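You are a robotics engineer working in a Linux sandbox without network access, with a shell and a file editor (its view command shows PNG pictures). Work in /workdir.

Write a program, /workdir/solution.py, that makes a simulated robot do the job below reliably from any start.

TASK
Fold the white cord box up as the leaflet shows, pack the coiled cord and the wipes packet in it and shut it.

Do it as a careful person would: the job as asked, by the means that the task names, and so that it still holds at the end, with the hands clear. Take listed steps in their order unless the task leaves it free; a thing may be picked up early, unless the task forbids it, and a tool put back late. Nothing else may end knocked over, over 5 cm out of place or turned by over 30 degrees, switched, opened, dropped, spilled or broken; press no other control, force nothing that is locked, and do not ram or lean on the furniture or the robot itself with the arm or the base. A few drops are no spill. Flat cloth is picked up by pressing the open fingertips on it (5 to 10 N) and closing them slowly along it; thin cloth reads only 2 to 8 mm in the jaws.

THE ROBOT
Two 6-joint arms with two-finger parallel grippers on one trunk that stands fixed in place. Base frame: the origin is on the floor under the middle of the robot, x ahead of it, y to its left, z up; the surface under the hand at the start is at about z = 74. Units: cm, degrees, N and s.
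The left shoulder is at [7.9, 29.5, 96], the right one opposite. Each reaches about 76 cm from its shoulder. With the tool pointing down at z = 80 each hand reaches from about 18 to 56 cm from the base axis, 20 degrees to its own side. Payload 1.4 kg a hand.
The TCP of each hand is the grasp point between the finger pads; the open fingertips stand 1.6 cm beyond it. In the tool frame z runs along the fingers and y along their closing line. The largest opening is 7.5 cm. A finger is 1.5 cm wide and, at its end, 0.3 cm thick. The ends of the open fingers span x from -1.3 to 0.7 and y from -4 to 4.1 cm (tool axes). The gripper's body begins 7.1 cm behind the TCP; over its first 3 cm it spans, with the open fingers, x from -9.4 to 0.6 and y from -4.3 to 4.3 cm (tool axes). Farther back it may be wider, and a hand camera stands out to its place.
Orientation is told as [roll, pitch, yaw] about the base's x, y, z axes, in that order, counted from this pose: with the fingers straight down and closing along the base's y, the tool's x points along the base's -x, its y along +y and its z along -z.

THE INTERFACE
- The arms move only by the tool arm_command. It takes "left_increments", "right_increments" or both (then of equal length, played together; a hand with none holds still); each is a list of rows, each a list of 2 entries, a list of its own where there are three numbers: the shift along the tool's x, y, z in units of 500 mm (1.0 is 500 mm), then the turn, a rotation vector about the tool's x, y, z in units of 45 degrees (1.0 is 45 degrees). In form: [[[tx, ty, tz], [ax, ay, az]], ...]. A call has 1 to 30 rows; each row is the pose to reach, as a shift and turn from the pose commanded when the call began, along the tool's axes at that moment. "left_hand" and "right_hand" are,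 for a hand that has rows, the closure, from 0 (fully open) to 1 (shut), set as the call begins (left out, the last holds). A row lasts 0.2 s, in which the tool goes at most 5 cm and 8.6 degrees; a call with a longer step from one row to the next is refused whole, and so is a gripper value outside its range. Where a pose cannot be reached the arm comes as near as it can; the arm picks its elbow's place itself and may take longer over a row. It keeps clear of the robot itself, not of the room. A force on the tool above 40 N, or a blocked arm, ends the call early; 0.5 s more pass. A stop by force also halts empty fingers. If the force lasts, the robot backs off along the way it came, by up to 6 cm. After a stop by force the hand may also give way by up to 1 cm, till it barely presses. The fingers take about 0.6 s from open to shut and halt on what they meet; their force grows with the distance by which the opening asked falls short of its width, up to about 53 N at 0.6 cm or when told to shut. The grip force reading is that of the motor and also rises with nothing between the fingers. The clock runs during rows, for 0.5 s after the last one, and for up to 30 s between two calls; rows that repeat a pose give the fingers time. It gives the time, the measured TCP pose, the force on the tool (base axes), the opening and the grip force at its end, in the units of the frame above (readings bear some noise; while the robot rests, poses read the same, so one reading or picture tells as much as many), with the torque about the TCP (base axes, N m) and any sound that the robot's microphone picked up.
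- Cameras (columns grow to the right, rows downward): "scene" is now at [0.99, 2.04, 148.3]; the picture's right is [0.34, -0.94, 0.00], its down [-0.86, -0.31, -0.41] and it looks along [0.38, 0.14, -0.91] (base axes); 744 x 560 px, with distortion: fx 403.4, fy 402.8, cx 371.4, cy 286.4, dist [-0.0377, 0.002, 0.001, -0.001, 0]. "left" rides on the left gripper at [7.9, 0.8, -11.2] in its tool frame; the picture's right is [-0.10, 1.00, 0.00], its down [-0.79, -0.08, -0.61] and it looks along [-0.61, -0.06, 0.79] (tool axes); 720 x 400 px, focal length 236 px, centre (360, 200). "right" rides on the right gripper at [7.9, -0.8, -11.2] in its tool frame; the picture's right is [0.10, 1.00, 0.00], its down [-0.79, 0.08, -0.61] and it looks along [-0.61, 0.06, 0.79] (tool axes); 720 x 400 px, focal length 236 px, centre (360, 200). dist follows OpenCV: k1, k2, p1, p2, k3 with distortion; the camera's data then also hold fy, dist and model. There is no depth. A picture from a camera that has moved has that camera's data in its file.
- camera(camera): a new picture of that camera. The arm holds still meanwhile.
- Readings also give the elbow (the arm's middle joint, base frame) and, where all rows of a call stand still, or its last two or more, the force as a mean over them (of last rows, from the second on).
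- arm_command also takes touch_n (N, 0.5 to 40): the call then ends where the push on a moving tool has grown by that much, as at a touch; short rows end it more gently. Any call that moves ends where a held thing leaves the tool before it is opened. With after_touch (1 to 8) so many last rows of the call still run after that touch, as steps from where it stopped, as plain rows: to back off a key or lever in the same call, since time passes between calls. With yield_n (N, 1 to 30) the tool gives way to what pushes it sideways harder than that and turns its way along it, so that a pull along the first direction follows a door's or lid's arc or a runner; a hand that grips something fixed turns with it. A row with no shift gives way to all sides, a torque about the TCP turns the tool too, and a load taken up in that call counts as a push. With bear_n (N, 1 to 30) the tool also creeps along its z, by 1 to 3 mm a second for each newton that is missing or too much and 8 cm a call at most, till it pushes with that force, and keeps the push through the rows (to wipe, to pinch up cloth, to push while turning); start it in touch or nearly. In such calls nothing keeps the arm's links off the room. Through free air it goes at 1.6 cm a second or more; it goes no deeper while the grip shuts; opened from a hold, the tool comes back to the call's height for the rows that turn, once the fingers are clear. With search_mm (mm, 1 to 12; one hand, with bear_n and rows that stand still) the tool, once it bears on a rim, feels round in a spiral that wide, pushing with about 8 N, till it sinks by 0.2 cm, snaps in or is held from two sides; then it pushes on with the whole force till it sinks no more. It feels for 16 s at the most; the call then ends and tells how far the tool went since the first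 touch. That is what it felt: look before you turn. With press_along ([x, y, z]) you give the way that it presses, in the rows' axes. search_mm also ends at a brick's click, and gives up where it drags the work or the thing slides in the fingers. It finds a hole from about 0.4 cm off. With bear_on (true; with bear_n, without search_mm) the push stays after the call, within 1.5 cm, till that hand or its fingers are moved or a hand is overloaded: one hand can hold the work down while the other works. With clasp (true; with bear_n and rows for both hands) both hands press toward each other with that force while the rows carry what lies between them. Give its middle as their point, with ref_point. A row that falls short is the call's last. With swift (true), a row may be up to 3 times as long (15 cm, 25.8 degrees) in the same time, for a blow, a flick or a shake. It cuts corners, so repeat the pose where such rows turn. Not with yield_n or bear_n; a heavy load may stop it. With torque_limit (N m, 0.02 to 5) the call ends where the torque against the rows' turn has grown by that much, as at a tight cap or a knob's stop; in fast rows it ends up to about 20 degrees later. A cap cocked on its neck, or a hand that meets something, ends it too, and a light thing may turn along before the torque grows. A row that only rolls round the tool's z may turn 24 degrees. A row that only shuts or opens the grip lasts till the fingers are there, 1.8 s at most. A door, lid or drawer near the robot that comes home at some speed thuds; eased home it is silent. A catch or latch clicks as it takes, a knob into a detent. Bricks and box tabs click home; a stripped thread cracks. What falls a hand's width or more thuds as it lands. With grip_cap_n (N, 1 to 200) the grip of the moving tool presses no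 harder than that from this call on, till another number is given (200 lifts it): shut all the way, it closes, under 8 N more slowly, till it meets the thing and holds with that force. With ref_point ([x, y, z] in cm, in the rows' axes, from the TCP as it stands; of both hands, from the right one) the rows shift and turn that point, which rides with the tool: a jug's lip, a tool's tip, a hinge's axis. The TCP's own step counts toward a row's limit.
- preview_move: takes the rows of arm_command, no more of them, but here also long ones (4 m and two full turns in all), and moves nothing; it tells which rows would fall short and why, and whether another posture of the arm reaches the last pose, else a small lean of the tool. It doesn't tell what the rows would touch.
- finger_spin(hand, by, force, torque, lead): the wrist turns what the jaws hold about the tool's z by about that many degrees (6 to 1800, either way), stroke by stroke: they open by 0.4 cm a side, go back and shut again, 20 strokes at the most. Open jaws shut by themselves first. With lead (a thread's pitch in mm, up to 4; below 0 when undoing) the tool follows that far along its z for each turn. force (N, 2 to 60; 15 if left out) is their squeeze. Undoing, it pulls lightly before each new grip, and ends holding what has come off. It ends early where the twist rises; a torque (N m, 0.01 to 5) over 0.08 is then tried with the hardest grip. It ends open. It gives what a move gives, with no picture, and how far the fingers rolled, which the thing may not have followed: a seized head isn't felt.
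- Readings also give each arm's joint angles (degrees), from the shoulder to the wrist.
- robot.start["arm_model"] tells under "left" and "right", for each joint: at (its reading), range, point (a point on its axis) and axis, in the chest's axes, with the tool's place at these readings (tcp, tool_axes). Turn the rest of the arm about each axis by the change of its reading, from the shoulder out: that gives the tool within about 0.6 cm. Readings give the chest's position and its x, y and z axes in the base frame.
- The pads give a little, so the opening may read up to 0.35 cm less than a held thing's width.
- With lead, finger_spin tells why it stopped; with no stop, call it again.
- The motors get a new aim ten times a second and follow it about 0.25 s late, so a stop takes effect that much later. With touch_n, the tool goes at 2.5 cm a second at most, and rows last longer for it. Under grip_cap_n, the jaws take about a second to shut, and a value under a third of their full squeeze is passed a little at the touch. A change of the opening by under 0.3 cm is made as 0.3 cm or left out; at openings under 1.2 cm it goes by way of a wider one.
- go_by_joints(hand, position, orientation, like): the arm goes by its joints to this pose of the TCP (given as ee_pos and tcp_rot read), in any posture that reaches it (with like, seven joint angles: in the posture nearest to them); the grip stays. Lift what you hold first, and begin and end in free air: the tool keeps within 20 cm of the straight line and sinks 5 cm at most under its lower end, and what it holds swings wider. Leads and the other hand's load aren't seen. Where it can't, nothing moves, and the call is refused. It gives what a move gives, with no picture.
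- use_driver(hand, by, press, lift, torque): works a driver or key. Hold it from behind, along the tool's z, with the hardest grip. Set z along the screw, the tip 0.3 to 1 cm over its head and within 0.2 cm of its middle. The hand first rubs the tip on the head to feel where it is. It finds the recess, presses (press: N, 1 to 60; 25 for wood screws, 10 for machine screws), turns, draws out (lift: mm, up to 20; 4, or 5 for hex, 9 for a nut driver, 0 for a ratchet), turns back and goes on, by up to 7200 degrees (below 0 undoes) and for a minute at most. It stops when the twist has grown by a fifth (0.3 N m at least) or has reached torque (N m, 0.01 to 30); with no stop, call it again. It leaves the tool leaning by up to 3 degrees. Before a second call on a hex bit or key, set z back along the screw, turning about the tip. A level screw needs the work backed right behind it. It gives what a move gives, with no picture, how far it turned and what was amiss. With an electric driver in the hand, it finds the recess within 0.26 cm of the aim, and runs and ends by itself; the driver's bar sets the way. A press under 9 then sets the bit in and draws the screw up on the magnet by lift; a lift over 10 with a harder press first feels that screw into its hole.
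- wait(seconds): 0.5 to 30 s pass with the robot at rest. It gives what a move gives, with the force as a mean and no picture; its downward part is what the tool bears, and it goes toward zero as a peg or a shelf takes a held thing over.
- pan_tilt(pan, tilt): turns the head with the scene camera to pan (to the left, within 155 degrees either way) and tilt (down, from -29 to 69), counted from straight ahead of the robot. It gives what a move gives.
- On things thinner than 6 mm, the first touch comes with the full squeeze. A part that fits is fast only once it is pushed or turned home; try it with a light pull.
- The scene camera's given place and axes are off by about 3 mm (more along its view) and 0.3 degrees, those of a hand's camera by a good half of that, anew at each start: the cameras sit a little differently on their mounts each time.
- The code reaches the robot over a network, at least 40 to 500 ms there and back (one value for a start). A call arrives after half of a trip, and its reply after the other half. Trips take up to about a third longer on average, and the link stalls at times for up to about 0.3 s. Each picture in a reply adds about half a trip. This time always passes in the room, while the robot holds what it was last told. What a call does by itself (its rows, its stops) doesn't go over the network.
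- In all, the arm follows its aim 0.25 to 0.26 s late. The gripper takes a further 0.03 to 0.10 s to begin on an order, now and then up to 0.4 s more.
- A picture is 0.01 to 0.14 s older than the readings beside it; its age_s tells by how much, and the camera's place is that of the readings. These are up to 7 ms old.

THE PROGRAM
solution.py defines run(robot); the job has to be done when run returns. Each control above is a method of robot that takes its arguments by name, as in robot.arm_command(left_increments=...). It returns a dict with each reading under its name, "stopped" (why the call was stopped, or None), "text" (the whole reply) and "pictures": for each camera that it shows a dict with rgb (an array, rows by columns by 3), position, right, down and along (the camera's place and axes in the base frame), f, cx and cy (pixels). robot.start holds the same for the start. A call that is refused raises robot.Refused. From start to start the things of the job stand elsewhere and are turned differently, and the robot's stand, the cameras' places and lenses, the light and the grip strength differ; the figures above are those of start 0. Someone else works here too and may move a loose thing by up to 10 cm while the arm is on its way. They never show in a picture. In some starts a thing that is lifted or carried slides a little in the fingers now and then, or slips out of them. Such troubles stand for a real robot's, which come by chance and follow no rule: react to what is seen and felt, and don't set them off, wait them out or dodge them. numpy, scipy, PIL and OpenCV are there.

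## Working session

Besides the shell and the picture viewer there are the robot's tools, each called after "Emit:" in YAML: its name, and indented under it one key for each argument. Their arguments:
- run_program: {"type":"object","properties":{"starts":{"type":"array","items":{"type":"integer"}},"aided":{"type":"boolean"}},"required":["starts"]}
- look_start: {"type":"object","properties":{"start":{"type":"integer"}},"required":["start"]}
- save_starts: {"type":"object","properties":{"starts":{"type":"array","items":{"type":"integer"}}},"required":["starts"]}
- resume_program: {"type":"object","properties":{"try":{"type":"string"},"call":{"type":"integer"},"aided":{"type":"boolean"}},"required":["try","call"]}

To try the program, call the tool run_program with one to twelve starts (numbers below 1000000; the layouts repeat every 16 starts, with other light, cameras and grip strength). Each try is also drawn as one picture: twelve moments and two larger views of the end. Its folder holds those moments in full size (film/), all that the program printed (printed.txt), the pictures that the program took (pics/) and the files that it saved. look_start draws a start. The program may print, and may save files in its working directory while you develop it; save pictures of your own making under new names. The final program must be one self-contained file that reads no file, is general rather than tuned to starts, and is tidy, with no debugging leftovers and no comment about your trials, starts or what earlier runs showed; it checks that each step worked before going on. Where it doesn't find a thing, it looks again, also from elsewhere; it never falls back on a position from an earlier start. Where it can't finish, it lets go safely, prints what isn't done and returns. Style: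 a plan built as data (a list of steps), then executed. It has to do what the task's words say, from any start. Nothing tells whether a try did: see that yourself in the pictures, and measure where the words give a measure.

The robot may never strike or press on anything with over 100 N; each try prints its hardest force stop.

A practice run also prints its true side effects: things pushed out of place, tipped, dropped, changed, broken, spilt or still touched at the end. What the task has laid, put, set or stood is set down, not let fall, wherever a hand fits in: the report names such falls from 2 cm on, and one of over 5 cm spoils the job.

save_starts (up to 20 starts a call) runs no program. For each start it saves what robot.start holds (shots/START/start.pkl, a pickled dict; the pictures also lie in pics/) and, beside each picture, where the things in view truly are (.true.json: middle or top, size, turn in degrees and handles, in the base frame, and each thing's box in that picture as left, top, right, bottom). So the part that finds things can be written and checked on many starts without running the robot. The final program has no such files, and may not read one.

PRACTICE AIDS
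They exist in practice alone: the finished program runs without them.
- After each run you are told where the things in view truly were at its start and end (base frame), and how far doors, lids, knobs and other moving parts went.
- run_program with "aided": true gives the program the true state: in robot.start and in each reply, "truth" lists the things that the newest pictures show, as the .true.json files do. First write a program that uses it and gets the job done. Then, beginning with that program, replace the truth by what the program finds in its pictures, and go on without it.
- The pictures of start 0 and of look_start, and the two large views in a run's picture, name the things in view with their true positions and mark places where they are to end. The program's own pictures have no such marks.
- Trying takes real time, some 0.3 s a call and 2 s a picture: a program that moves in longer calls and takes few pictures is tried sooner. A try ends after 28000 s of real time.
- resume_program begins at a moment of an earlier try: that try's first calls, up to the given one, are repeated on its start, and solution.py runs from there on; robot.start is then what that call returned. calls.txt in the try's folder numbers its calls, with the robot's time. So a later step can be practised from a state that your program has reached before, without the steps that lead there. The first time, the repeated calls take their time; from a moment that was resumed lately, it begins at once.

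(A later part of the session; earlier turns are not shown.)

```bash
cd /workdir && cat src/h_pack.py src/i_plan.py src/x_dev.py
```

```text
# ---------------------------------------------------------------- carrying and packing

SIGHTS = (((2, 6, 10), (0, 0, 0)), ((6, 10, 5), (-35, 0, 0)), ((-2, 9, 4.5), (-25, -10, -40)),
          ((2, 2, 4.5), (-20, 0, 30)), ((-2, 3, 4.5), (-10, -15, 0)), ((8, 6, 4.5), (-10, -20, -20)))
STEEP_SIGHTS = (((-1, 12, 6), (-55, 0, 0)), ((-3, 6, 4), (0, 0, 45)), ((1, 7, 4), (0, 0, -90)), ((1, 5, 4), (0, 0, -150)))
CLASPS = (4.0, -4.5)                        # where along its sides the flat blank may be clasped


class Thing:
    """What goes in the box: which hand takes it, where and how (in its own frame), and its place in the box."""

    def __init__(self, side, tip, pitch, opening, width, half_size, parking, packed):
        self.side, self.tip, self.pitch, self.opening, self.width = side, tip, pitch, opening, width
        self.footprint = np.array([(x, y, 0) for x in (-1, 0, 1) for y in (-1, 0, 1)]) * (*half_size, 0)
        self.parking, self.packed = parking, packed


THINGS = {
    "cord": Thing("left", (0, -CORD_RADIUS, 0.3), 0, 4.0, CORD_WALL, (4.2, 4.2), (47, 42), flat_pose(0.6, -3.0, 180, CARD)),
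    "wipes": Thing("right", (0, 0, 0.45), -10, 6.5, WIPES_SIZE[1], (3.5, 3.3), (52, -22), flat_pose(-0.3, 4.75, 0, CARD)),
}


class Job(Folder):
    """Lays out the work, moves the box between its working places, and packs it."""

    def __init__(self, robot):
        super().__init__(robot)
        self.table = None
        self.places = {}
        self.loose = list(THINGS)
        self.taken_from = None              # (hand, tool pose) while the cord or the wipes are held

    def survey(self):
        self.rig.move({side: [Spot(ASIDE[side])] for side in HANDS}, step=4)
        self.locate()
        self.rig.camera_lift += camera_lift(self.view, self.box)
        self.locate()
        self.table = table = Table(self.view, self.box)
        x = max(33, table.near + 7)
        self.places = {"flat": flat_pose(np.clip(33, table.near + 4, table.far - 28), max(0, table.right + 21), 0, TABLE_Z),
                       "sideways": flat_pose(x, -1, 90, TABLE_Z),
                       "farther out": flat_pose(max(x, 38), -6, 90, TABLE_Z),
                       "packing": flat_pose(x, 3 + 0.85 * (x - 33), 90, TABLE_Z)}
        for name in THINGS:
            self.find(name)

    def sight_hand(self, side, sights):
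        """The arm's readings are some degrees off: learn by how much from the hand's pictures of the flat blank."""
        self.locate()
        before, arm = self.box, self.rig.arms[side]
        frame = flat_pose(*np.clip(self.box[:2, 3], (35, -3), (41, 6)), 0, TABLE_Z) @ mirror(side)
        known, served = len(arm.sightings), 0
        for tip, angles in sights:
            tool = self.leant(side, frame @ finger_pose(tip, rpy(*angles)) @ mirror(side), 20)
            if tool is not None:
                self.follow(side, [tool], grips={side: 7.5}, step=4, swing=8)
                served += self.rig.sight(side, self.box, {})
        self.aside()
        self.locate()
        if not close_to(before, self.box, 0.2, 0.5):
            del arm.sightings[known:]
            raise Failure("the blank has been moved")
        expect(served >= len(sights) - 2, "the %s hand's camera does not make out the blank" % side)

    # ------------------------------------------------------------ the box

    def arrange(self, place):
        """See that the box stands at a working place, with nothing lying in the way of the work to come."""
        goal = self.places[place]
        for _ in range(7):
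            self.locate()
            if any(self.clear_away(name, place) for name in self.loose):
                continue
            if close_to(self.box, goal, 2.0, 4.5):
                return
            if self.angles.get("right side", 0) < 45:
                self.carry_blank(goal)
            elif self.angles.get("inner wall", 0) < 70:
                self.slide_box(goal, self.side_grip(0), 3.5, 200)
            else:
                self.slide_box(goal, self.front_grip(), 4, 20)
            self.aside()
        raise Failure("the box does not come to its working place")

    def way(self, start, goal):
        """The box's poses from one place to another, kept off the leaflet."""
        way = between(start, goal, 0.8, 2)
        ends = [max(corners[:, 0].max() for corners in panel_corners(box, self.angles)) for box in [start] + way]
        far = max(self.table.far - 1, ends[0], ends[-1])
        return [pose((min(0, far - end), 0, 0)) @ box for box, end in zip(way, ends[1:])]

    def carry_blank(self, goal):
        """Clasp the flat blank by two opposite edges and carry it as far toward the goal as the hands reach."""
        def grip(side, box, clasp, gap, height):
            twist = -0.4 * SIGN[side] * heading(box)
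            return mirror(side) @ finger_pose((clasp, 13.27 + gap, height), lean(-5, 0, twist)) @ mirror(side)

        def fits(box, clasp):
            tools = {side: box @ grip(side, box, clasp, 0, 1.2) for side in HANDS}
            return all(tool[0, 3] > 24 and self.leant(side, tool, 20) is not None for side, tool in tools.items())

        def go(spots, **options):
            """spots: (the blank's pose, gap, height, inward push, downward push)"""
            self.rig.move({side: [Spot(self.within_reach(side, box @ grip(side, box, clasp, gap, height)),
                                       box[:3, :3] @ (0, -SIGN[side] * inward, -downward))
                                  for box, gap, height, inward, downward in spots] for side in HANDS}, **options)
        abreast = pose((0, goal[1, 3] - self.box[1, 3], 0)) @ self.box
        ways = self.way(self.box, goal), self.way(self.box, abreast) + self.way(abreast, goal)
        choices = [(clasp, list(takewhile(lambda box: fits(box, clasp), [self.box] + way))) for clasp in CLASPS for way in ways]
        choices = [(clasp, way) for clasp, way in choices if len(way) > 1]
        expect(choices, "the hands cannot clasp the blank where it lies")
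        clasp, way = min(choices, key=lambda choice: len(between(choice[1][-1], goal, 0.8, 2)))
        self.approach({side: [grip(side, self.box, clasp, 1, 7)] for side in HANDS}, 0)
        start, end = self.box, way[-1]
        go([(start, 1, 1.5, 0, 0)])
        self.rig.settle(*HANDS)
        go([(start, 0.7, -0.1, 0, 3), (start, 0, -0.1, 8, 3), (start, 0, 1.2, 8, 0)], step=0.4)
        go([(box, 0, 1.2, 8, 0) for box in way[1:]])
        go([(end, 0, 0.3, 8, 0), (end, 0.3, 0.3, 0, 0), (end, 1, 0.6, 0, 0)], step=0.4)
        self.box = end

    def slide_box(self, goal, grip, opening, force):
        self.take_wall("right", grip, opening, force)
        self.follow("right", [self.within_reach("right", up(0.35) @ box @ grip) for box in [self.box] + self.way(self.box, goal)])
        self.follow("right", [self.within_reach("right", goal @ grip)])
        self.rig.grip("right", opening - 0.5, grip_cap_n=200)
        self.box = goal

    # ------------------------------------------------------------ the cord and the wipes

    def spot_thing(self, name, view, lift=0.0):
        """The thing's pose in a view, turned to suit the hand that takes it; or None."""
        found = find_cord(view, lift) if name == "cord" else find_wipes(view, self.table.cells, lift)
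        return found if found is None or -85 < heading(found) < 95 else found @ flat_pose(0, 0, 180)

    def find(self, name):
        """Look in the last picture, then through the hands, then with the head turned."""
        views = chain([self.view], map(self.rig.hand_view, HANDS), map(self.rig.scene_view, HEAD_TURNS[::-1]))
        found = next((found for found in (self.spot_thing(name, view) for view in views) if found is not None), None)
        expect(found is not None, "the %s cannot be seen" % name)
        return found

    def clear_away(self, name, place):
        """Move a thing out of the space that the card and the hands will sweep. Tells if it had to be moved."""
        thing, lying, boxes = THINGS[name], self.find(name), [self.box]
        for goal in [place] + ["sideways"] * (place == "flat"):
            boxes += self.way(boxes[-1], self.places[goal])
        hands = apply(self.places["flat"], [(-20, 29, 0), (13, 29, 0), (13, -29, 0), (-20, -29, 0)])
        swept = on_map([hands] + [corners for box in boxes[::2] for corners in panel_corners(box, self.angles)])
        bare = find_mat(self.view) | (np.linalg.norm(MAP - lying[:3, 3], axis=2) < 6.5)
        room = np.minimum(distance_to(swept | (MAP[..., 0] < 29)), distance_to(~bare) + 1)
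        sites = MAP[np.linalg.norm(MAP[..., :2] - thing.parking, axis=2) < 22]
        sites = sites[np.linalg.norm(sites[:, :2] - self.rig.arms[thing.side].points[0, :2], axis=1) < 49.5]
        clearances = np.minimum(look_up(room, sites[:, None] + thing.footprint).min(axis=1), 3.5)
        best = np.argmax(clearances - 0.03 * np.linalg.norm(sites[:, :2] - thing.parking, axis=1))
        if look_up(room, apply(lying, thing.footprint)).min() > min(1.5, clearances[best] - 1):
            return False
        grip = self.pick_up(name, lying, 0)
        self.put_down(name, pose(sites[best]) @ grip, thing.opening)
        return True

    def pick_up(self, name, lying, pitch):
        """Gives the tool's pose in the thing's frame."""
        thing = THINGS[name]
        side, grip = thing.side, finger_pose(thing.tip, lean(0, pitch))
        for _ in range(4):
            self.follow(side, [self.within_reach(side, up(7) @ lying @ grip)], grips={side: thing.opening}, step=4, swing=8)
            before, lying = lying, self.spot_thing(name, self.rig.hand_view(side))
            expect(lying is not None, "the %s no longer lie there" % name)
            if close_to(before, lying @ flat_pose(0, 0, 180), 2, 30):
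                lying = lying @ flat_pose(0, 0, 180)
            if close_to(before, lying, 2, 30):
                break
        tool = self.within_reach(side, lying @ grip)
        self.follow(side, [self.within_reach(side, up(3) @ tool)])
        self.rig.settle(side)
        self.follow(side, [tool], step=1.0)
        self.rig.grip(side, 0, grip_cap_n=12)
        self.check_held(name)
        self.taken_from, self.rig.carrying = (side, tool), True
        self.rise(side, 8)
        return inverse(lying) @ tool

    def check_held(self, name):
        thing = THINGS[name]
        expect(-0.6 < self.rig.arms[thing.side].width - thing.width < 0.6, "the hand does not hold the " + name)

    def put_down(self, name, tool, opening):
        side = THINGS[name].side
        self.follow(side, [self.within_reach(side, up(7) @ tool)])
        self.check_held(name)
        self.rig.settle(side)
        self.follow(side, [self.within_reach(side, tool)], step=1.0)
        self.release(side, opening)
        self.aside()

    def release(self, side, opening):
        self.taken_from, self.rig.carrying = None, False
        self.rig.grip(side, opening, grip_cap_n=200)
        self.rise(side)

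    def is_packed(self, name):
        """Whether enough of the thing's colour shows over the box's floor."""
        colour, area = (self.view.teal, 15) if name == "cord" else (self.view.bluish, 2)
        return self.view.from_above(colour, 1.8)[on_map(panel_corners(self.box, {})[:1])].sum() * CELL ** 2 > area

    def pack(self, name):
        thing = THINGS[name]
        if name in self.loose:
            self.loose.remove(name)
        elif self.is_packed(name):
            return
        grip = self.pick_up(name, self.find(name), thing.pitch)
        tool = self.box @ thing.packed @ grip
        round_the_lid = [pose((self.box[0, 3] + 14 - tool[0, 3], y - tool[1, 3], 0)) @ tool
                         for y in (self.rig.target[thing.side][1, 3], tool[1, 3])] if thing.side == "left" else []
        self.follow(thing.side, [self.within_reach(thing.side, up(7) @ tool) for tool in round_the_lid + [tool]])
        self.locate()
        self.put_down(name, self.box @ thing.packed @ grip, thing.width + 1.0)
        self.locate()
        expect(self.is_packed(name), "the %s did not end in the box" % name)

    def let_go(self):
        """After a failed step: put back what is carried, free the fingers, and take the hands aside."""
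        self.rig.start_over()
        if self.taken_from:
            side, tool = self.taken_from
            self.rig.carrying = False
            if self.rig.grip(side, 0) > 0.5:
                self.rise(side)
                self.follow(side, [self.within_reach(side, up(7) @ tool), tool])
            self.release(side, min(7.5, self.rig.arms[side].width + 2))
        for side, arm in self.rig.arms.items():
            if apply(self.rig.target[side], (0, 0, TIP))[2] < TABLE_Z + 21:
                if arm.width > 0.08:
                    self.rig.grip(side, min(7.5, arm.width + 3.5), grip_cap_n=200)
                self.withdraw(side, 7)
        self.aside()


# ---------------------------------------------------------------- the plan

ATTEMPTS = 4
PLAN = [
    # what is done, where the box has to stand for it, how, and with what
    ("find the blank, the cord and the wipes", None, Job.survey),
    ("gauge the left hand", None, Job.sight_hand, "left", SIGHTS),
    ("gauge the right hand", None, Job.sight_hand, "right", SIGHTS),
    ("gauge the left hand in steep poses", "flat", Job.sight_hand, "left", STEEP_SIGHTS),
    ("gauge the right hand in steep poses", "flat", Job.sight_hand, "right", STEEP_SIGHTS),
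    ("fold up the right side", "flat", Job.fold_side, "right"),
    ("fold up the left side", "flat", Job.fold_side, "left"),
    ("fold in the right back ear", "flat", Job.fold_ear, "right", "back"),
    ("fold in the left back ear", "flat", Job.fold_ear, "left", "back"),
    ("fold in the left front ear", "sideways", Job.fold_ear, "left", "front"),
    ("fold in the right front ear", "sideways", Job.fold_ear, "right", "front"),
    ("roll the front wall over the ears", "sideways", Job.roll_front_wall),
    ("click the tabs home", None, Job.click_tabs),
    ("raise the back wall and the lid", "farther out", Job.raise_lid),
    ("fold the lid's right wing", "farther out", Job.fold_wing, "right"),
    ("fold the lid's left wing", "farther out", Job.fold_wing, "left"),
    ("fold the lid's flap", "farther out", Job.fold_flap),
    ("pack the cord", "packing", Job.pack, "cord"),
    ("pack the wipes", "packing", Job.pack, "wipes"),
    ("shut the lid", "packing", Job.shut_lid),
]


def attempt(job, words, place, action, *arguments):
    """Try a step once. Tells if it worked; if not, the hands have let go."""
    try:
        if place:
            job.arrange(place)
        action(job, *arguments)
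        job.guesses = []
        return True
    except (Failure, job.rig.robot.Refused) as failure:
        print("Could not %s: %s." % (words, failure))
    for _ in range(ATTEMPTS):
        try:
            job.let_go()
            break
        except (Failure, job.rig.robot.Refused) as failure:
            print("Could not let go: %s." % failure)
    return False


def execute(job, plan):
    for index, step in enumerate(plan):
        if not any(attempt(job, *step) for _ in range(ATTEMPTS)):
            print("Not done: %s." % "; ".join(words for words, *_ in plan[index:]))
            return
    print("The box is folded, packed and shut.")


def run(robot):
    execute(Job(robot), PLAN)


# ======== DEV
import pickle, time, sys, traceback
np.set_printoptions(precision=2, suppress=True, linewidth=200)
SHORT={'left side':'Ls','right side':'Rs','left front ear':'Lf','right front ear':'Rf','left back ear':'Lb','right back ear':'Rb','front wall':'F','wall top':'T','inner wall':'I','back wall':'B','lid':'D','left lid wing':'Lw','right lid wing':'Rw','lid flap':'P'}
DEV={'job':None,'truth':None,'step':-1,'t0':time.time()}
LOG=open('log.txt','w',buffering=1)
def log(*a): print(*a,file=LOG)
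_print=print
def print(*a,**k):
    _print(*a,**k)
    if 'file' not in k: _print('##',*a,file=LOG)
def truth_box(truth):
    T={t['name'][15:]:t for t in truth if t['name'].startswith('white cord box')}
    a=[];b=[]
    for n,p in (('left side',(0,8.42)),('right side',(0,-8.42)),('front wall',(-6.27,0)),('back wall',(6.23,0))):
        if n in T: a.append(p);b.append(T[n]['pivot'][:2])
    a.append((0,0));b.append(T['']['centre'][:2])
    a=np.array(a);b=np.array(b);A=a-a.mean(0);B=b-b.mean(0)
    yaw=np.degrees(np.arctan2((A[:,0]*B[:,1]-A[:,1]*B[:,0]).sum(),(A*B).sum()))
    c=b.mean(0)-turn((0,0,1),yaw)[:2,:2]@a.mean(0)
    return c[0],c[1],yaw
def told(things=False):
    tr=DEV['truth'];s=''
    if tr:
        T={t['name'][15:]:t for t in tr if t['name'].startswith('white cord box')}
        s+=' '.join('%s%.0f'%(SHORT[n],T[n]['now']) for n in SHORT if n in T and abs(T[n]['now'])>1.5)
        if '' in T: s+=' | %.1f %.1f %.1f y%.1f t%s'%(*T['']['centre'],truth_box(tr)[2],T['']['tilt'])
        if things:
            for t in tr:
                if t['name'] in('coiled cord','wipes packet'): s+=' %s(%.1f %.1f %.1f y%.0f t%s)'%(t['name'][0].upper(),*t['centre'],t['yaw'],t['tilt'])
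    return s
def where():
    f=sys._getframe(2);out=[]
    while f:
        if isinstance(f.f_locals.get('self'),Hands) and f.f_code.co_name[0]!='<' and f.f_code.co_name not in('go','follow'): out.append('%s:%d'%(f.f_code.co_name,f.f_lineno))
        f=f.f_back
    return '>'.join(x if i==len(out[:3])-1 or i==0 else x.split(':')[0] for i,x in enumerate(out[:3][::-1]))
class Counted:
    def __init__(s,robot,n=0): s.r=robot;s.n=n;s.start=robot.start;s.Refused=robot.Refused
    def __getattr__(s,k):
        f=getattr(s.r,k)
        def g(**kw):
            r=f(**kw);s.n+=1
            if r.get('truth'): DEV['truth']=r['truth']
            DEV['sides']=[h for h in HANDS if h+'_increments' in kw];DEV['kind']=k
            for l in re.findall('heard.*',r['text']): log('   SOUND',s.n,l[:100]);DEV.setdefault('sounds',[]).append((s.n,l[7:40]))
            if r.get('stopped'): log('   STOP',s.n,r['stopped'][:150])
            return r
        return g
_take=Rig.take
def take(self,reply):
    r=_take(self,reply);job=DEV['job']
    if job is not None and job.box is not None and DEV['kind']=='arm_command':
        s='';w=where()
        for h in DEV['sides']:
            a=self.arms[h];F=job.frame@mirror(h);t=np.linalg.inv(F)@a.true_pose()@[0,0,TIP,1];e=F[:3,:3].T@self.tip_error(h);p=F[:3,:3].T@a.push
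            s+=' %s(%.1f %.1f %.1f) e(%.1f %.1f %.1f) p(%.0f %.0f %.0f) w%.2f'%(h[0],*t[:3],*e,*p,a.width)
        log(self.robot.n,w,s,'|',told('pack' in w or 'pick' in w or 'put_down' in w))
    return r
Rig.take=take
_locate=Hands.locate
def locate(self):
    _locate(self)
    log(self.rig.robot.n,'LOC %.1f %.1f y%.1f'%(*self.box[:2,3],heading(self.box)),' '.join('%s%.0f'%(SHORT[n],self.angles[n]) for n in SHORT if n in self.angles),'||',told(True))
Hands.locate=locate
_sight=Rig.sight
def sight(self,side,box,angles):
    a=self.arms[side];g=a.seen_pose(a.q,a.play,a.error);ok=_sight(self,side,box,angles)
    if ok:
        d=inverse(g)@a.sightings[-1][2];e=inverse(a.seen_pose(a.q,a.play,a.error))@a.sightings[-1][2]
        log(self.robot.n,'SIGHT',side,to_rotvec(d[:3,:3]).round(1),d[:3,3].round(2),'after',to_rotvec(e[:3,:3]).round(1),e[:3,3].round(2))
    else: log(self.robot.n,'SIGHT',side,'failed')
    return ok
Rig.sight=sight
_spot=Job.spot_thing
def spot_thing(self,name,view,lift=0.0):
    f=_spot(self,name,view,lift)
    if view is not self.view or f is None or lift: log(self.rig.robot.n,'THING',name,None if f is None else '%.1f %.1f y%.0f'%(*f[:2,3],heading(f)),'||',told(True).split('|')[-1])
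    return f
Job.spot_thing=spot_thing
def save(job,index):
    r=job.rig
    st=dict(n=r.robot.n,index=index,arms={s:a.__dict__ for s,a in r.arms.items()},rig={k:v for k,v in r.__dict__.items() if k not in('arms','robot')},
            job={k:v for k,v in job.__dict__.items() if k not in('rig','view','table')},table=job.table and job.table.__dict__)
    pickle.dump(st,open('ck_%02d.pkl'%index,'wb'))
_attempt=attempt
def attempt(job,*step):
    i=[p[0] for p in PLAN].index(step[0]) if step[0] in [p[0] for p in PLAN] else 99
    log('==== step',i,step[0],'call',job.rig.robot.n,'t %.0f'%(time.time()-DEV['t0']))
    if i>=STOP: raise SystemExit
    ok=_attempt(job,*step)
    log('==== end',i,ok,told(True))
    if ok: save(job,i+1)
    else:
        DEV['fails']=DEV.get('fails',0)+1;print('  at call',job.rig.robot.n,told());save(job,100+i)
        if DEV['fails']>=MAXFAIL: raise SystemExit
    return ok
def run(robot):
    if STATE:
        import base64,zlib
        st=pickle.loads(zlib.decompress(base64.b64decode(STATE)))
        job=Job.__new__(Job);job.__dict__.update(st['job']);job.view=None
        job.table=Table.__new__(Table);job.table.__dict__.update(st['table'])
        rig=job.rig=Rig.__new__(Rig);rig.__dict__.update(st['rig']);rig.robot=Counted(robot,st['n']);rig.arms={}
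        for s,d in st['arms'].items():
            rig.arms[s]=Arm.__new__(Arm);rig.arms[s].__dict__.update(d)
        first=st['index']%100
    else: job=Job(Counted(robot));first=0
    DEV['job']=job
    try:
        if 'exp' in globals(): exp(job,first)
        else: execute(job,PLAN[first:])
    except SystemExit: pass
    except Exception: print(traceback.format_exc()[-900:])
    print('calls',job.rig.robot.n,told(True),DEV.get('sounds'))
```

```bash
cd /workdir && cat src/e_rig.py src/c_card.py; cat /tmp/exp2.py; cat mk.sh lg.sh rl.sh
```

```text
# ---------------------------------------------------------------- both arms and the cameras

def finger_pose(tip, rotation, offset=(0, 0, 0)):
    """Tool pose that puts the fingertips' middle (plus an offset in tool axes) at a point."""
    return pose(np.asarray(tip, float) - rotation @ (np.array([0, 0, TIP]) + offset), rotation)


class Spot:
    """A pose of the real fingers, and the force that they exert there."""

    def __init__(self, tool, push=(0, 0, 0)):
        self.pose = tool
        self.push = np.asarray(push, float)


class Rig:
    """Moves the real fingers to poses in the room, and takes pictures."""

    def __init__(self, robot):
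        self.robot = robot
        self.arms = {side: Arm(side, robot.start) for side in HANDS}
        self.target = {side: arm.true_pose() for side, arm in self.arms.items()}
        self.head = None
        self.camera_lift = 0.0
        self.clicks = 0
        self.carrying = False               # whether it matters when a held thing leaves the jaws

    def take(self, reply):
        for arm in self.arms.values():
            arm.read(reply)
        return self.listen(reply)

    def listen(self, reply):
        self.clicks += sum(line.count("click") for line in re.findall(r"heard.*", reply["text"]))
        return reply

    def wait(self, seconds):
        self.take(self.robot.wait(seconds=seconds))

    def start_over(self):
        """Aim from where the hands are, with no push."""
        for side, arm in self.arms.items():
            arm.aim, arm.lead, arm.push = arm.q.copy(), np.zeros(6), np.zeros(3)
            self.target[side] = arm.true_pose()

    def send(self, commands, grips=None, **options):
        """Play lists of nominal poses, one list a hand."""
        count = max(len(rows) for rows in commands.values())
        rows = {side: poses + poses[-1:] * (count - len(poses)) for side, poses in commands.items()}
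        last = {side: self.arms[side].command for side in rows}
        fine = {side: [] for side in rows}
        for i in range(count):
            parts = {side: between(last[side], rows[side][i], 4.8, 8.2) for side in rows}
            for side, part in parts.items():
                fine[side] += part + part[-1:] * (max(map(len, parts.values())) - len(part))
                last[side] = rows[side][i]
        while any(fine.values()):
            call = dict(options)
            for side, poses in fine.items():
                rows = [inverse(self.arms[side].command) @ row for row in poses[:30]]
                call[side + "_increments"] = [[(row[:3, 3] / 50).tolist(), (to_rotvec(row[:3, :3]) / 45).tolist()] for row in rows]
                if grips and side in grips:
                    call[side + "_hand"] = float(np.clip(1 - grips[side] / 7.5, 0, 1))
            reply = self.take(self.robot.arm_command(**call))
            for side, poses in fine.items():
                self.arms[side].command = poses[:30][-1]
            stopped = reply["stopped"] or next(iter(re.findall(r".*out of reach.*", reply["text"])), None)
            if not stopped:
                fine = {side: poses[30:] for side, poses in fine.items()}
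                continue
            fine = {side: fine.get(side, [self.arms[side].command]) for side in (HANDS if reply["stopped"] else fine)}
            for side in fine:
                self.arms[side].command = self.arms[side].reading
            if "left the tool" not in stopped or self.carrying:
                raise Failure("a move was cut short: " + stopped)
            row = int(re.search(r"row (\d+)", stopped).group(1))
            return self.send({side: poses[row - 1:] or poses[-1:] for side, poses in fine.items()}, grips, **options)

    def move(self, ways, grips=None, step=2.5, swing=6.0, rest=0, **options):
        """Take each hand through its list of spots. grips: opening in cm, set as the move begins."""
        commands = {}
        for side, way in ways.items():
            arm, last = self.arms[side], self.target[side]
            path, pushes = [], [arm.push]
            for spot in way:
                part = between(last, spot.pose, step, swing)
                part += part[-1:] * (int(np.linalg.norm(spot.push - pushes[-1]) / 3) + 1 - len(part))
                path += part
                pushes += list(np.linspace(pushes[-1], spot.push, len(part) + 1)[1:])
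                last = spot.pose
            commands[side] = arm.commands(path, pushes[1:])
            commands[side] += commands[side][-1:] * rest
            self.target[side] = last
        self.send(commands, grips, **options)

    def grip(self, side, opening, **options):
        """Open or shut the fingers, and wait till they have come to rest. Gives the opening reached."""
        arm = self.arms[side]
        for attempt in range(6):
            before = arm.width
            self.send({side: [arm.command] * 3}, {side: opening}, **options)
            if abs(arm.width - opening) < 0.35 or attempt and abs(arm.width - before) < 0.05:
                break
        return arm.width

    def settle(self, *sides, within=0.2):
        """In free air, nudge the joints till the fingertips are at their target."""
        for _ in range(5):
            off = [side for side in sides if np.linalg.norm(self.tip_error(side)) > within]
            if not off:
                break
            self.send({side: [self.arms[side].correct()] * 2 for side in off})

    def press_to(self, side, tool, opening, limit, within=0.2):
        """Take the fingertips to a pose against the card's spring, pushing as hard as it takes, up to a limit."""
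        arm = self.arms[side]
        self.move({side: [Spot(tool, arm.push)]}, {side: opening}, step=0.5)
        for _ in range(4):
            if np.linalg.norm(self.tip_error(side)) < within:
                break
            self.send({side: [arm.adapt(limit)] * 2})

    def tip_error(self, side):
        return apply(self.arms[side].true_pose(), (0, 0, TIP)) - apply(self.target[side], (0, 0, TIP))

    def scene_view(self, head):
        if head != self.head:
            self.take(self.robot.pan_tilt(pan=head[0], tilt=head[1]))
            self.wait(0.5)
            self.head = head
        view = View(self.listen(self.robot.camera(camera="scene"))["pictures"]["scene"])
        view.pose = up(self.camera_lift) @ view.pose
        return view

    def hand_view(self, side):
        self.wait(0.5)
        arm, view = self.arms[side], View(self.listen(self.robot.camera(camera=side))["pictures"][side])
        view.pose = arm.seen_pose(arm.q, arm.play, arm.error) @ inverse(arm.reading) @ view.pose
        return view

    def sight(self, side, box, angles):
        """Learn where a hand really is from its picture of the card. Tells if the picture served."""
        arm, view = self.arms[side], self.hand_view(side)
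        guess = arm.seen_pose(arm.q, arm.play, arm.error)
        mount, outline = inverse(guess) @ view.pose, Outline(box, angles, view.pose[:3, 3])
        points = outline.points(box, angles)
        points = points[:, view.inside(view.project(points[0])) & ~outline.ridge]
        ridge = np.zeros(points.shape[1], bool)

        def fit(start):
            def draw(x):
                return view.project(points, start @ small_pose(x) @ mount)
            x, covariance = fit_edges(view, draw, ridge, np.array([4, 4, 4, 1, 1, 1.0]), (30, 20, 10, 5, 3, 2, 2))
            return *support(view, draw(x), ridge), start @ small_pose(x), covariance
        if len(ridge) < 60:
            return False
        starts = product((0, -4, 4), (0, -4, 4), *[(0,)] * 4) if len(arm.sightings) < 2 else [np.zeros(6)]
        borne, belied, seen, covariance = max((fit(guess @ small_pose(start)) for start in starts), key=lambda f: f[0] - f[1])
        if borne < max(50, 8 * belied, 0.4 * len(ridge)):
            return False
        covariance = 4 * covariance + np.diag([0.12, 0.12, 0.12, 0.05, 0.05, 0.05]) ** 2
        arm.sightings.append((arm.q, arm.play, seen, np.linalg.cholesky(np.linalg.inv(covariance)).T))
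        arm.learn()
        return True

# ---------------------------------------------------------------- the card
# Box frame: origin on the table under the middle of the floor panel; u toward the lid, v to the left, w up.

CARD = 0.3


def mirrored(half):
    return half + [(u, -v) for u, v in reversed(half)]


def make_panels():
    """name: (parent, hinge point, hinge axis, outline while flat)"""
    panels = {
        "floor": (None, (0, 0), (1, 0), mirrored([(6.23, 8.42), (-6.27, 8.42)])),
        "front wall": ("floor", (-6.27, 0), (0, 1), mirrored([(-6.27, 8.55), (-11.0, 8.55)])),
        "wall top": ("front wall", (-11.0, 0), (0, 1), mirrored([(-11.0, 8.15), (-11.68, 8.15)])),
        "inner wall": ("wall top", (-11.68, 0), (0, 1), mirrored(
            [(-11.68, 8.15), (-16.13, 7.9), (-16.13, 6.25), (-16.43, 6.1), (-16.43, 3.1), (-16.13, 2.95)])),
        "back wall": ("floor", (6.23, 0), (0, -1), mirrored([(10.92, 8.42), (6.23, 8.42)])),
        "lid": ("back wall", (10.92, 0), (0, -1), mirrored([(22.5, 7.95), (10.92, 7.95)])),
        "lid flap": ("lid", (22.5, 0), (0, -1), mirrored([(26.55, 6.33), (22.5, 7.53)])),
    }
    for side, s in SIGN.items():
        def outline(points):
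            return [(u, s * v) for u, v in points][::s]
        panels[side + " side"] = ("floor", (0, s * 8.42), (s, 0), outline(
            [(5.9, 8.42), (5.9, 13.12), (-5.92, 13.12), (-5.92, 8.42)]))
        panels[side + " front ear"] = (side + " side", (-5.92, 0), (0, 1), outline(
            [(-5.92, 8.7), (-5.92, 12.96), (-9.75, 12.96), (-11.85, 11.92), (-11.85, 8.7)]))
        panels[side + " back ear"] = (side + " side", (5.9, 0), (0, -1), outline(
            [(11.54, 8.7), (11.54, 11.93), (9.45, 12.96), (5.9, 12.96), (5.9, 8.7)]))
        panels[side + " lid wing"] = ("lid", (0, s * 7.95), (s, 0), outline(
            [(22.0, 7.95), (20.52, 11.9), (16.15, 11.9), (14.3, 11.05), (12.55, 9.75), (11.85, 8.7), (11.65, 7.95)]))
    return panels


PANELS = make_panels()


def panel_poses(angles):
    """Where each panel is in the box frame at these fold angles (degrees; left out: flat)."""
    poses = {}
    for name, (parent, point, axis, _) in PANELS.items():
        poses[name] = np.eye(4) if parent is None else \
            poses[parent] @ hinge_pose(np.array([*point, CARD / 2]), (*axis, 0), angles.get(name, 0.0))
    return poses


def panel_rims(spacing=0.45):
    """For each panel, points along its outline, their outward normals, and which of them lie on a cut edge."""
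    outlines = {name: np.array(panel[3], np.float32) for name, panel in PANELS.items()}
    rims = {}
    for name, outline in outlines.items():
        rows = []
        for a, b in zip(outline, np.roll(outline, -1, axis=0)):
            length = float(np.linalg.norm(b - a))
            along = (b - a) / length
            normal = np.array([along[1], -along[0]])
            for s in np.arange(0.3, length - 0.25, spacing):
                beyond = tuple(float(x) for x in a + along * s + 0.1 * normal)
                cut = all(cv2.pointPolygonTest(other, beyond, False) < 0 for other in outlines.values())
                rows.append([*(a + along * s), 0, *normal, 0, cut])
        rows = np.array(rows, float)
        rims[name] = rows[:, :3], rows[:, 3:6], rows[:, 6] > 0
    return rims


RIMS = panel_rims()
HULLS = {name: ConvexHull(panel[3]).equations for name, panel in PANELS.items()}


def panel_corners(box, angles):
    """Each panel's corners in the room."""
    return [apply(box @ place, [(u, v, CARD / 2) for u, v in PANELS[name][3]]) for name, place in panel_poses(angles).items()]


def crossings(poses, eye, points):
    """For each panel, where the rays from the eye through the points meet it (1: at the point; inf: nowhere)."""
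    out = {}
    for name, place in poses.items():
        start, ends = apply(inverse(place), eye), apply(inverse(place), points)
        share = (CARD / 2 - start[2]) / (ends[:, 2] - start[2] + 1e-9)
        hits = start[:2] + (ends[:, :2] - start[:2]) * share[:, None]
        inside = (hits @ HULLS[name][:, :2].T + HULLS[name][:, 2] < 0.05).all(axis=1)
        out[name] = np.where(inside & (share > 0), share, np.inf)
    return out


class Outline:
    """The edges that an eye sees from white card to the mat, or to the dark cut edge of a panel that stands before it."""

    def __init__(self, box, angles, eye, names=PANELS):
        poses, eye = panel_poses(angles), apply(inverse(box), eye)
        self.parts, ridges = {}, []
        for name in names:
            (points, normals, cut), local_eye = RIMS[name], apply(inverse(poses[name]), eye)
            face = CARD * (local_eye[2] > CARD / 2)
            sight = local_eye - points
            sight /= np.linalg.norm(sight, axis=1)[:, None]
            within = apply(poses[name], points - 0.2 * normals + (0, 0, face))
            hidden = np.min([share for other, share in crossings(poses, eye, within).items() if other != name], axis=0) < 1
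            beside = points + (0, 0, face) + normals * (0.35 / np.maximum(np.abs(sight[:, 2]), 0.04))[:, None]
            behind = np.min(list(crossings(poses, eye, apply(poses[name], beside)).values()), axis=0)
            ridge = np.isfinite(behind) & (behind > 1.02) & cut & ((sight * normals).sum(axis=1) > 0.6)
            keep = ~hidden & (ridge | np.isinf(behind) & (np.abs(sight[:, 2]) > 0.2))
            points = points + np.outer(np.where(ridge, CARD - face, face), (0, 0, 1))
            dark = np.where(ridge[:, None], (0, 0, 2 * face / CARD - 1), normals)
            self.parts[name] = np.array([(points + 0.05 * shift)[keep] for shift in (0, np.cross(normals, (0, 0, 1)), dark)])
            ridges.append(ridge[keep])
        self.ridge = np.concatenate(ridges)

    def points(self, box, angles):
        """In the room: the edge points, a second point along the edge for each, and a third on its dark side."""
        poses = panel_poses(angles)
        return np.concatenate([apply(box @ poses[name], part) for name, part in self.parts.items()], axis=1)

def fine(tag,job):
    T={t['name'][15:]:t for t in DEV['truth'] if t['name'].startswith('white cord box')}
    a=job.rig.arms['right']
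    try:
        F,Tt,I=[T[n]['now'] for n in ROLL]
        p=apply(panel_poses(dict(zip(ROLL,(F,Tt,I))))['inner wall'],(-16.43,0,0.15))
        s='F%.1f T%.1f I%.1f tip u%.3f w%.3f'%(F,Tt,I,p[0],p[2])
    except KeyError: s=str({n:T[n]['now'] for n in ROLL if n in T})
    log('X',job.rig.robot.n,tag,'w%.2f'%a.width,s,' '.join('%s%.1f'%(SHORT[n],T[n]['now']) for n in('left side','right side','left front ear','right front ear') if n in T),'z%.2f t%s'%(T['']['centre'][2],T['']['tilt']) if '' in T else '')
def exp(job,first):
    r=job.rig;a=r.arms['right'];side='right'
    def g(o,cap=200,n=5):
        rep=r.take(r.robot.arm_command(right_increments=[[[0,0,0],[0,0,0]]]*n,right_hand=1-o/7.5,grip_cap_n=cap))
        fine('g %.2f cap %g f%.1f'%(o,cap,rep['right_grasp_force']),job)
    grip=job.front_grip(1.7)
    job.approach({side:[up(6)@grip]},3.5);job.follow(side,[job.box@grip]);r.settle(side);fine('at',job)
    for cap in (1,2,3,4,5,6,7.5,10,15):
        g(0,cap,12)
    g(1.25);g(2.0)
    for cap in (2,3,4):
        g(0,cap,12);g(2.0)
# mk.sh final | mk.sh [checkpoint file] ; env STOP, MAXFAIL, EXP
cat src/[a-i]_*.py > final.py
if [ "$1" = final ]; then cp final.py solution.py; python3 -c "import solution"; exit; fi
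cat final.py src/x_dev.py $EXP > solution.py
echo "STOP=${STOP:-100};MAXFAIL=${MAXFAIL:-4}" >> solution.py
python3 - "$1" <<'Q'
import sys,base64,zlib,pickle
f=sys.argv[1]
if f:
    b=open(f,'rb').read();print('resume at call',pickle.loads(b)['n'])
    open('solution.py','a').write('\nSTATE=%r\n'%base64.b64encode(zlib.compress(b)))
else: open('solution.py','a').write('\nSTATE=None\n')
Q
cd /tmp && python3 -c "import runpy;runpy.run_path('/workdir/solution.py')"
# lg.sh run from to
awk -v a=$2 -v b=$3 '{n=($1=="STOP"||$1=="SOUND")?$2:$1; if(n~/^[0-9]+$/)c=n+0; if(c>=a&&c<=b)print}' runs/$1/log.txt | sed "s/roll_front_wall/roll/; s/ t0//g; ${4:-s/ C(.*//}" | cut -c1-${W:-190}
W=150 bash lg.sh $1 $2 $3 's/ C(.*//; s/Lb[0-9]* //; s/Rb[0-9]* //; s/ | [0-9.]* -*[0-9.]* 7.*//; s/ p(/p(/; s/ e(/e(/; s/^\([0-9]*\) [a-z_:>0-9]* /\1/'
```

```bash
cd /workdir && ls runs | tail -20; for s in 5 3; do echo == $s; grep -n "==== step 1[123]" runs/066_start$s/log.txt | head -5; done; cat runs/067*/log.txt | grep "^X" | cut -c1-150
```

```text
064_start0
064_start1
064_start10
064_start14
064_start6
064_start9
065_start10
066_start0
066_start1
066_start10
066_start11
066_start12
066_start13
066_start14
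066_start15
066_start2
066_start3
066_start5
066_start8
067_start5
== 5
295:==== step 11 roll the front wall over the ears call 296 t 809
390:==== step 12 click the tabs home call 388 t 1037
424:==== step 12 click the tabs home call 418 t 1099
466:==== step 12 click the tabs home call 456 t 1168
== 3
292:==== step 11 roll the front wall over the ears call 296 t 775
376:==== step 12 click the tabs home call 377 t 956
378:==== step 13 raise the back wall and the lid call 377 t 956
X 393 at w3.46 F89.7 T69.9 I108.2 tip u-5.475 w0.370 Ls88.4 Rs88.4 Lf89.6 Rf89.6 z74.20 t0
X 394 g 0.00 cap 1 f3.5 w1.14 F89.6 T70.8 I105.6 tip u-5.331 w0.370 Ls88.2 Rs88.2 Lf89.9 Rf89.9 z74.20 t0
X 395 g 0.00 cap 2 f3.3 w1.14 F89.6 T70.8 I105.6 tip u-5.331 w0.370 Ls88.2 Rs88.2 Lf89.9 Rf89.9 z74.20 t0
X 396 g 0.00 cap 3 f2.9 w1.14 F89.6 T70.8 I105.6 tip u-5.331 w0.370 Ls88.2 Rs88.2 Lf89.9 Rf89.9 z74.20 t0
X 397 g 0.00 cap 4 f3.3 w1.14 F89.6 T70.8 I105.6 tip u-5.331 w0.370 Ls88.2 Rs88.2 Lf89.9 Rf89.9 z74.20 t0
X 398 g 0.00 cap 5 f3.1 w1.14 F89.6 T70.8 I105.6 tip u-5.331 w0.370 Ls88.2 Rs88.2 Lf89.9 Rf89.9 z74.20 t0
X 399 g 0.00 cap 6 f9.0 w0.91 F90.0 T69.8 I110.2 tip u-5.632 w0.365 Ls88.3 Rs88.3 Lf89.6 Rf89.6 z74.20 t0
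X 400 g 0.00 cap 7.5 f9.8 w0.91 F90.0 T69.8 I110.2 tip u-5.632 w0.365 Ls88.3 Rs88.3 Lf89.6 Rf89.6 z74.20 t0
X 401 g 0.00 cap 10 f9.3 w0.91 F90.0 T69.9 I110.2 tip u-5.640 w0.364 Ls88.3 Rs88.3 Lf89.6 Rf89.6 z74.20 t0
X 402 g 0.00 cap 15 f16.9 w0.87 F90.0 T69.9 I110.2 tip u-5.640 w0.364 Ls88.3 Rs88.3 Lf89.6 Rf89.6 z74.20 t0
X 403 g 1.25 cap 200 f0.0 w1.29 F89.5 T70.5 I105.3 tip u-5.283 w0.378 Ls88.5 Rs88.5 Lf89.6 Rf89.6 z74.20 t0
X 404 g 2.00 cap 200 f0.1 w2.01 F89.5 T70.5 I105.3 tip u-5.283 w0.378 Ls88.5 Rs88.5 Lf89.6 Rf89.6 z74.20 t0
X 405 g 0.00 cap 2 f4.5 w1.06 F89.7 T70.7 I106.6 tip u-5.406 w0.365 Ls88.5 Rs88.4 Lf89.6 Rf89.6 z74.20 t0
X 406 g 2.00 cap 200 f0.0 w1.98 F89.6 T70.4 I106.9 tip u-5.407 w0.369 Ls88.4 Rs88.4 Lf89.6 Rf89.6 z74.20 t0
X 407 g 0.00 cap 3 f4.4 w1.06 F89.7 T70.6 I107.1 tip u-5.439 w0.364 Ls88.4 Rs88.4 Lf89.6 Rf89.6 z74.20 t0
X 408 g 2.00 cap 200 f0.1 w2.05 F89.7 T70.2 I107.3 tip u-5.424 w0.369 Ls88.4 Rs88.4 Lf89.6 Rf89.6 z74.20 t0
X 409 g 0.00 cap 4 f19.4 w0.87 F90.0 T69.7 I110.4 tip u-5.641 w0.366 Ls88.3 Rs88.3 Lf89.6 Rf89.6 z74.20 t0
X 410 g 2.00 cap 200 f0.4 w2.01 F88.4 T71.0 I92.4 tip u-4.282 w0.605 Ls88.3 Rs88.2 Lf89.5 Rf89.5 z74.20 t0
```

```bash
cd /workdir && for s in 0 1 3 5 8 10 11 12 13 14 15; do echo == $s; grep -E "seat_tabs|roll_front_wall:[0-9]* r" runs/066_start$s/log.txt | grep -B7 -m1 -A0 "seat_tabs" | sed 's/roll_front_wall/roll/; s/Lb[0-9]* //; s/Rb[0-9]* //; s/ | [0-9.]* -*[0-9.]* 7.*//' | cut -c1-140; done
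```

```text
== 0
== 1
385 roll:1124>seat_tabs:1131  r(0.0 5.6 1.8) e(0.0 -0.4 0.1) p(0 0 0) w1.65 | Ls89 Rs89 Lf90 Rf90 F89 T82 I84
== 3
367 roll:1124>seat_tabs:1131  r(0.2 6.0 1.6) e(0.2 0.1 -0.1) p(0 0 0) w1.37 | Ls89 Rs89 Lf90 Rf90 F90 T80 I98
== 5
362 roll:1124>seat_tabs:1131  r(0.1 5.6 1.7) e(0.1 -0.3 0.0) p(0 0 0) w1.52 | Ls88 Rs88 Lf90 Rf90 F89 T77 I92
== 8
360 roll:1124>seat_tabs:1131  r(0.2 5.8 1.7) e(0.2 -0.2 -0.0) p(0 0 0) w1.43 | Ls89 Rs89 Lf90 Rf90 F90 T80 I99
== 10
360 roll:1124>seat_tabs:1131  r(0.2 5.6 1.8) e(0.2 -0.3 0.1) p(0 0 0) w1.52 | Ls88 Rs88 Lf90 Rf90 F89 T76 I93
== 11
370 roll:1124>seat_tabs:1131  r(0.1 5.8 1.8) e(0.1 -0.2 0.1) p(0 0 0) w1.44 | Ls88 Rs88 Lf90 Rf90 F90 T71 I106
== 12
362 roll:1124>seat_tabs:1131  r(0.3 6.0 1.7) e(0.3 0.0 -0.0) p(0 0 0) w1.40 | Ls88 Rs88 Lf90 Rf90 F90 T70 I108
== 13
368 roll:1124>seat_tabs:1131  r(-0.2 6.0 1.7) e(-0.2 0.1 0.0) p(0 0 0) w1.41 | Ls89 Rs89 Lf90 Rf90 F90 T80 I99
== 14
360 roll:1124>seat_tabs:1131  r(0.1 5.6 1.8) e(0.1 -0.4 0.1) p(0 0 0) w1.56 | Ls88 Rs88 Lf90 Rf90 F89 T77 I92
== 15
359 roll:1124>seat_tabs:1131  r(0.1 5.5 2.0) e(0.1 -0.4 0.3) p(0 0 0) w1.78 | Ls89 Rs89 Lf90 Rf90 F89 T84 I80 B3
```

```bash
cd /workdir && for s in 1 10 11 12 15; do echo == $s; grep -E "seat_tabs|click_tabs|SOUND" runs/066_start$s/log.txt | head -34 | sed 's/roll_front_wall:[0-9]*>//; s/Lb[0-9]* //; s/Rb[0-9]* //; s/ | [0-9.]* -*[0-9.]* 7.*//; s/Lf90 Rf90 //; s/ e([^)]*)//; s/ r([^)]*)//' | cut -c1-100 | awk '{k=$0; sub(/^[0-9]+ /,"",k); if(k!=p)print; p=k}' | head -22; done
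```

```text
== 1
385 seat_tabs:1131  p(0 0 0) w1.65 | Ls89 Rs89 F89 T82 I84
386 seat_tabs:1132  p(0 0 0) w0.90 | Ls88 Rs88 F90 T72 I108
387 seat_tabs:1133  p(0 0 -10) w0.90 | Ls88 Rs88 F90 T72 I108
388 seat_tabs:1134  p(0 0 -10) w1.30 | Ls89 Rs89 F90 T79 I100
389 seat_tabs:1135  p(0 0 0) w2.00 | Ls89 Rs89 F90 T79 I100
390 seat_tabs:1136  p(0 0 0) w1.04 | Ls89 Rs89 F90 T80 I100
392 seat_tabs:1138  p(0 0 0) w6.50 | Ls89 Rs89 F90 T80 I99
396 click_tabs:1146>approach:947  p(0 0 0) w0.00 | Ls89 Rs89 F90 T80 I99
398 click_tabs:1147  p(0 0 0) w0.00 | Ls89 Rs89 F90 T80 I99
399 click_tabs:1148  p(0 0 0) w0.00 | Ls89 Rs89 F90 T80 I99
   SOUND 401 heard: click, click
401 click_tabs:1150  p(0 0 -15) w0.00 | Ls89 Rs89 F90 T80 I98
402 click_tabs:1153>rise>ease:923  p(0 0 0) w0.00 | Ls89 Rs89 F90 T80 I98
403 click_tabs:1153>rise:930  p(0 0 0) w0.00 | Ls89 Rs89 F90 T80 I98
404 click_tabs:1155>aside:943  p(0 0 0) w0.00 | F90 T80 I98
== 10
360 seat_tabs:1131  p(0 0 0) w1.52 | Ls88 Rs88 F89 T76 I93
361 seat_tabs:1132  p(0 0 0) w0.86 | Ls88 Rs88 F90 T70 I110
362 seat_tabs:1132  l(-3.7 35.5 24.4) p(0 0 0) w0.00 e(0.2 -0.2 0.0) p(0 0 0) w0.86 | Ls88 Rs88 F90 
363 seat_tabs:1133  p(0 0 -10) w0.86 | Ls88 Rs88 F90 T70 I110
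364 seat_tabs:1134  p(0 0 -10) w1.25 | Ls88 Rs88 F90 T70 I107
365 seat_tabs:1135  p(0 0 0) w1.96 | Ls88 Rs88 F90 T71 I106
366 seat_tabs:1136  p(0 0 0) w0.97 | Ls88 Rs88 F90 T74 I107
367 seat_tabs:1136  p(0 0 0) w0.97 | Ls88 Rs88 F90 T74 I106
368 seat_tabs:1138  p(0 0 0) w6.53 | Ls88 Rs88 F90 T76 I103
372 click_tabs:1146>approach:947  p(0 0 0) w0.00 | Ls88 Rs88 F90 T76 I103
374 click_tabs:1147  p(0 0 0) w0.00 | Ls88 Rs88 F90 T76 I103
375 click_tabs:1148  p(0 0 0) w0.00 | Ls88 Rs88 F90 T76 I103
   SOUND 379 heard: click, click
379 click_tabs:1150  p(0 0 -15) w0.00 | Ls89 Rs89 F90 T81 I98
380 click_tabs:1153>rise>ease:923  p(0 0 0) w0.00 | Ls89 Rs89 F90 T81 I98
381 click_tabs:1153>rise:930  p(0 0 0) w0.00 | Ls89 Rs89 F90 T81 I98
382 click_tabs:1155>aside:943  p(0 0 0) w0.00 | F90 T81 I98
== 11
370 seat_tabs:1131  p(0 0 0) w1.44 | Ls88 Rs88 F90 T71 I106
371 seat_tabs:1132  p(0 0 0) w0.89 | Ls88 Rs88 F90 T70 I110
372 seat_tabs:1133  p(0 0 -10) w0.89 | Ls88 Rs88 F90 T71 I110
373 seat_tabs:1134  p(0 0 -10) w1.29 | Ls88 Rs88 F90 T71 I106
374 seat_tabs:1135  p(0 0 0) w2.00 | Ls88 Rs88 F90 T71 I106
375 seat_tabs:1136  p(0 0 0) w1.18 | Ls88 Rs88 F90 T71 I106
377 seat_tabs:1131  p(0 0 0) w1.18 | Ls88 Rs88 F90 T71 I106
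378 seat_tabs:1132  p(0 0 0) w0.89 | Ls88 Rs88 F90 T69 I111
379 seat_tabs:1133  p(0 0 -10) w0.89 | Ls88 Rs88 F90 T69 I111
380 seat_tabs:1134  p(0 0 -10) w1.37 | Ls88 Rs88 F90 T70 I108
381 seat_tabs:1135  p(0 0 0) w1.96 | Ls88 Rs88 F90 T70 I108
382 seat_tabs:1136  p(0 0 0) w1.26 | Ls88 Rs88 F90 T71 I105
384 seat_tabs:1131  p(0 0 0) w1.26 | Ls88 Rs88 F90 T71 I105
385 seat_tabs:1132  p(0 0 0) w0.85 | Ls88 Rs88 F90 T71 I110
386 seat_tabs:1132  l(-4.0 34.8 24.2) p(0 0 0) w0.00 e(-0.4 0.8 -0.6) p(0 0 0) w0.85 | Ls88 Rs88 F90
387 seat_tabs:1133  p(0 0 -10) w0.85 | Ls88 Rs88 F90 T70 I110
388 seat_tabs:1134  p(0 0 -10) w1.26 | Ls88 Rs88 F90 T70 I108
389 seat_tabs:1135  p(0 0 0) w2.04 | Ls88 Rs88 F90 T70 I108
390 seat_tabs:1136  p(0 0 0) w1.11 | Ls88 Rs88 F90 T71 I107
392 seat_tabs:1131  p(0 0 0) w1.11 | Ls88 Rs88 F90 T71 I107
393 seat_tabs:1132  p(0 0 0) w0.85 | Ls88 Rs88 F90 T73 I107
394 seat_tabs:1132  l(-4.0 34.8 24.2) p(0 0 0) w0.00 e(-0.3 0.8 -0.6) p(0 0 0) w0.85 | Ls88 Rs88 F90
== 12
362 seat_tabs:1131  p(0 0 0) w1.40 | Ls88 Rs88 F90 T70 I108
363 seat_tabs:1132  p(0 0 0) w0.99 | Ls88 Rs88 F90 T70 I108
   SOUND 364 heard: click, click
364 seat_tabs:1133  p(0 0 -10) w0.94 | Ls89 Rs89 F90 T80 I100
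365 seat_tabs:1134  p(0 0 -10) w1.24 | Ls89 Rs89 F90 T80 I99
366 seat_tabs:1135  p(0 0 0) w2.05 | Ls89 Rs89 F90 T80 I99
367 seat_tabs:1136  p(0 0 0) w0.90 | Ls89 Rs89 F90 T81 I100
369 seat_tabs:1138  p(0 0 0) w6.49 | Ls89 Rs89 F90 T80 I98
== 15
359 seat_tabs:1131  p(0 0 0) w1.78 | Ls89 Rs89 F89 T84 I80 B3
360 seat_tabs:1132  p(0 0 0) w1.38 | Ls89 Rs89 F89 T75 I96 B3
361 seat_tabs:1132  p(0 0 0) w1.36 | Ls89 Rs89 F89 T74 I97 B3
362 seat_tabs:1133  p(0 0 -10) w1.21 | Ls88 Rs88 F90 T71 I103
363 seat_tabs:1134  p(0 0 -10) w1.37 | Ls88 Rs88 F89 T73 I100
364 seat_tabs:1135  p(0 0 0) w2.00 | Ls88 Rs88 F89 T75 I91
365 seat_tabs:1136  p(0 0 0) w2.00 | Ls88 Rs88 F89 T75 I91
367 seat_tabs:1131  p(0 0 0) w2.00 | Ls88 Rs88 F89 T75 I91
368 seat_tabs:1132  p(0 0 0) w0.95 | Ls88 Rs88 F90 T73 I107
369 seat_tabs:1132  l(-3.7 35.2 24.3) p(0 0 0) w0.00 e(-0.1 0.6 -0.5) p(0 0 0) w0.86 | Ls88 Rs88 F90
370 seat_tabs:1133  p(0 0 -10) w0.86 | Ls88 Rs88 F90 T73 I107
371 seat_tabs:1134  p(0 0 -10) w1.27 | Ls88 Rs88 F90 T76 I103
372 seat_tabs:1135  p(0 0 0) w1.97 | Ls88 Rs88 F90 T76 I103
373 seat_tabs:1136  p(0 0 0) w0.98 | Ls89 Rs89 F90 T78 I102
375 seat_tabs:1138  p(0 0 0) w6.47 | Ls89 Rs89 F90 T78 I101
379 click_tabs:1146>approach:947  p(0 0 0) w0.00 | Ls89 Rs89 F90 T78 I101
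381 click_tabs:1147  p(0 0 0) w0.00 | Ls89 Rs89 F90 T78 I101
382 click_tabs:1148  p(0 0 0) w0.00 | Ls89 Rs89 F90 T78 I101
   SOUND 385 heard: click, click
385 click_tabs:1150  p(0 0 -15) w0.00 | Ls89 Rs89 F90 T81 I98
386 click_tabs:1153>rise>ease:923  p(0 0 0) w0.00 | Ls89 Rs89 F90 T81 I98
387 click_tabs:1153>rise:930  p(0 0 0) w0.00 | Ls89 Rs89 F90 T81 I98
```

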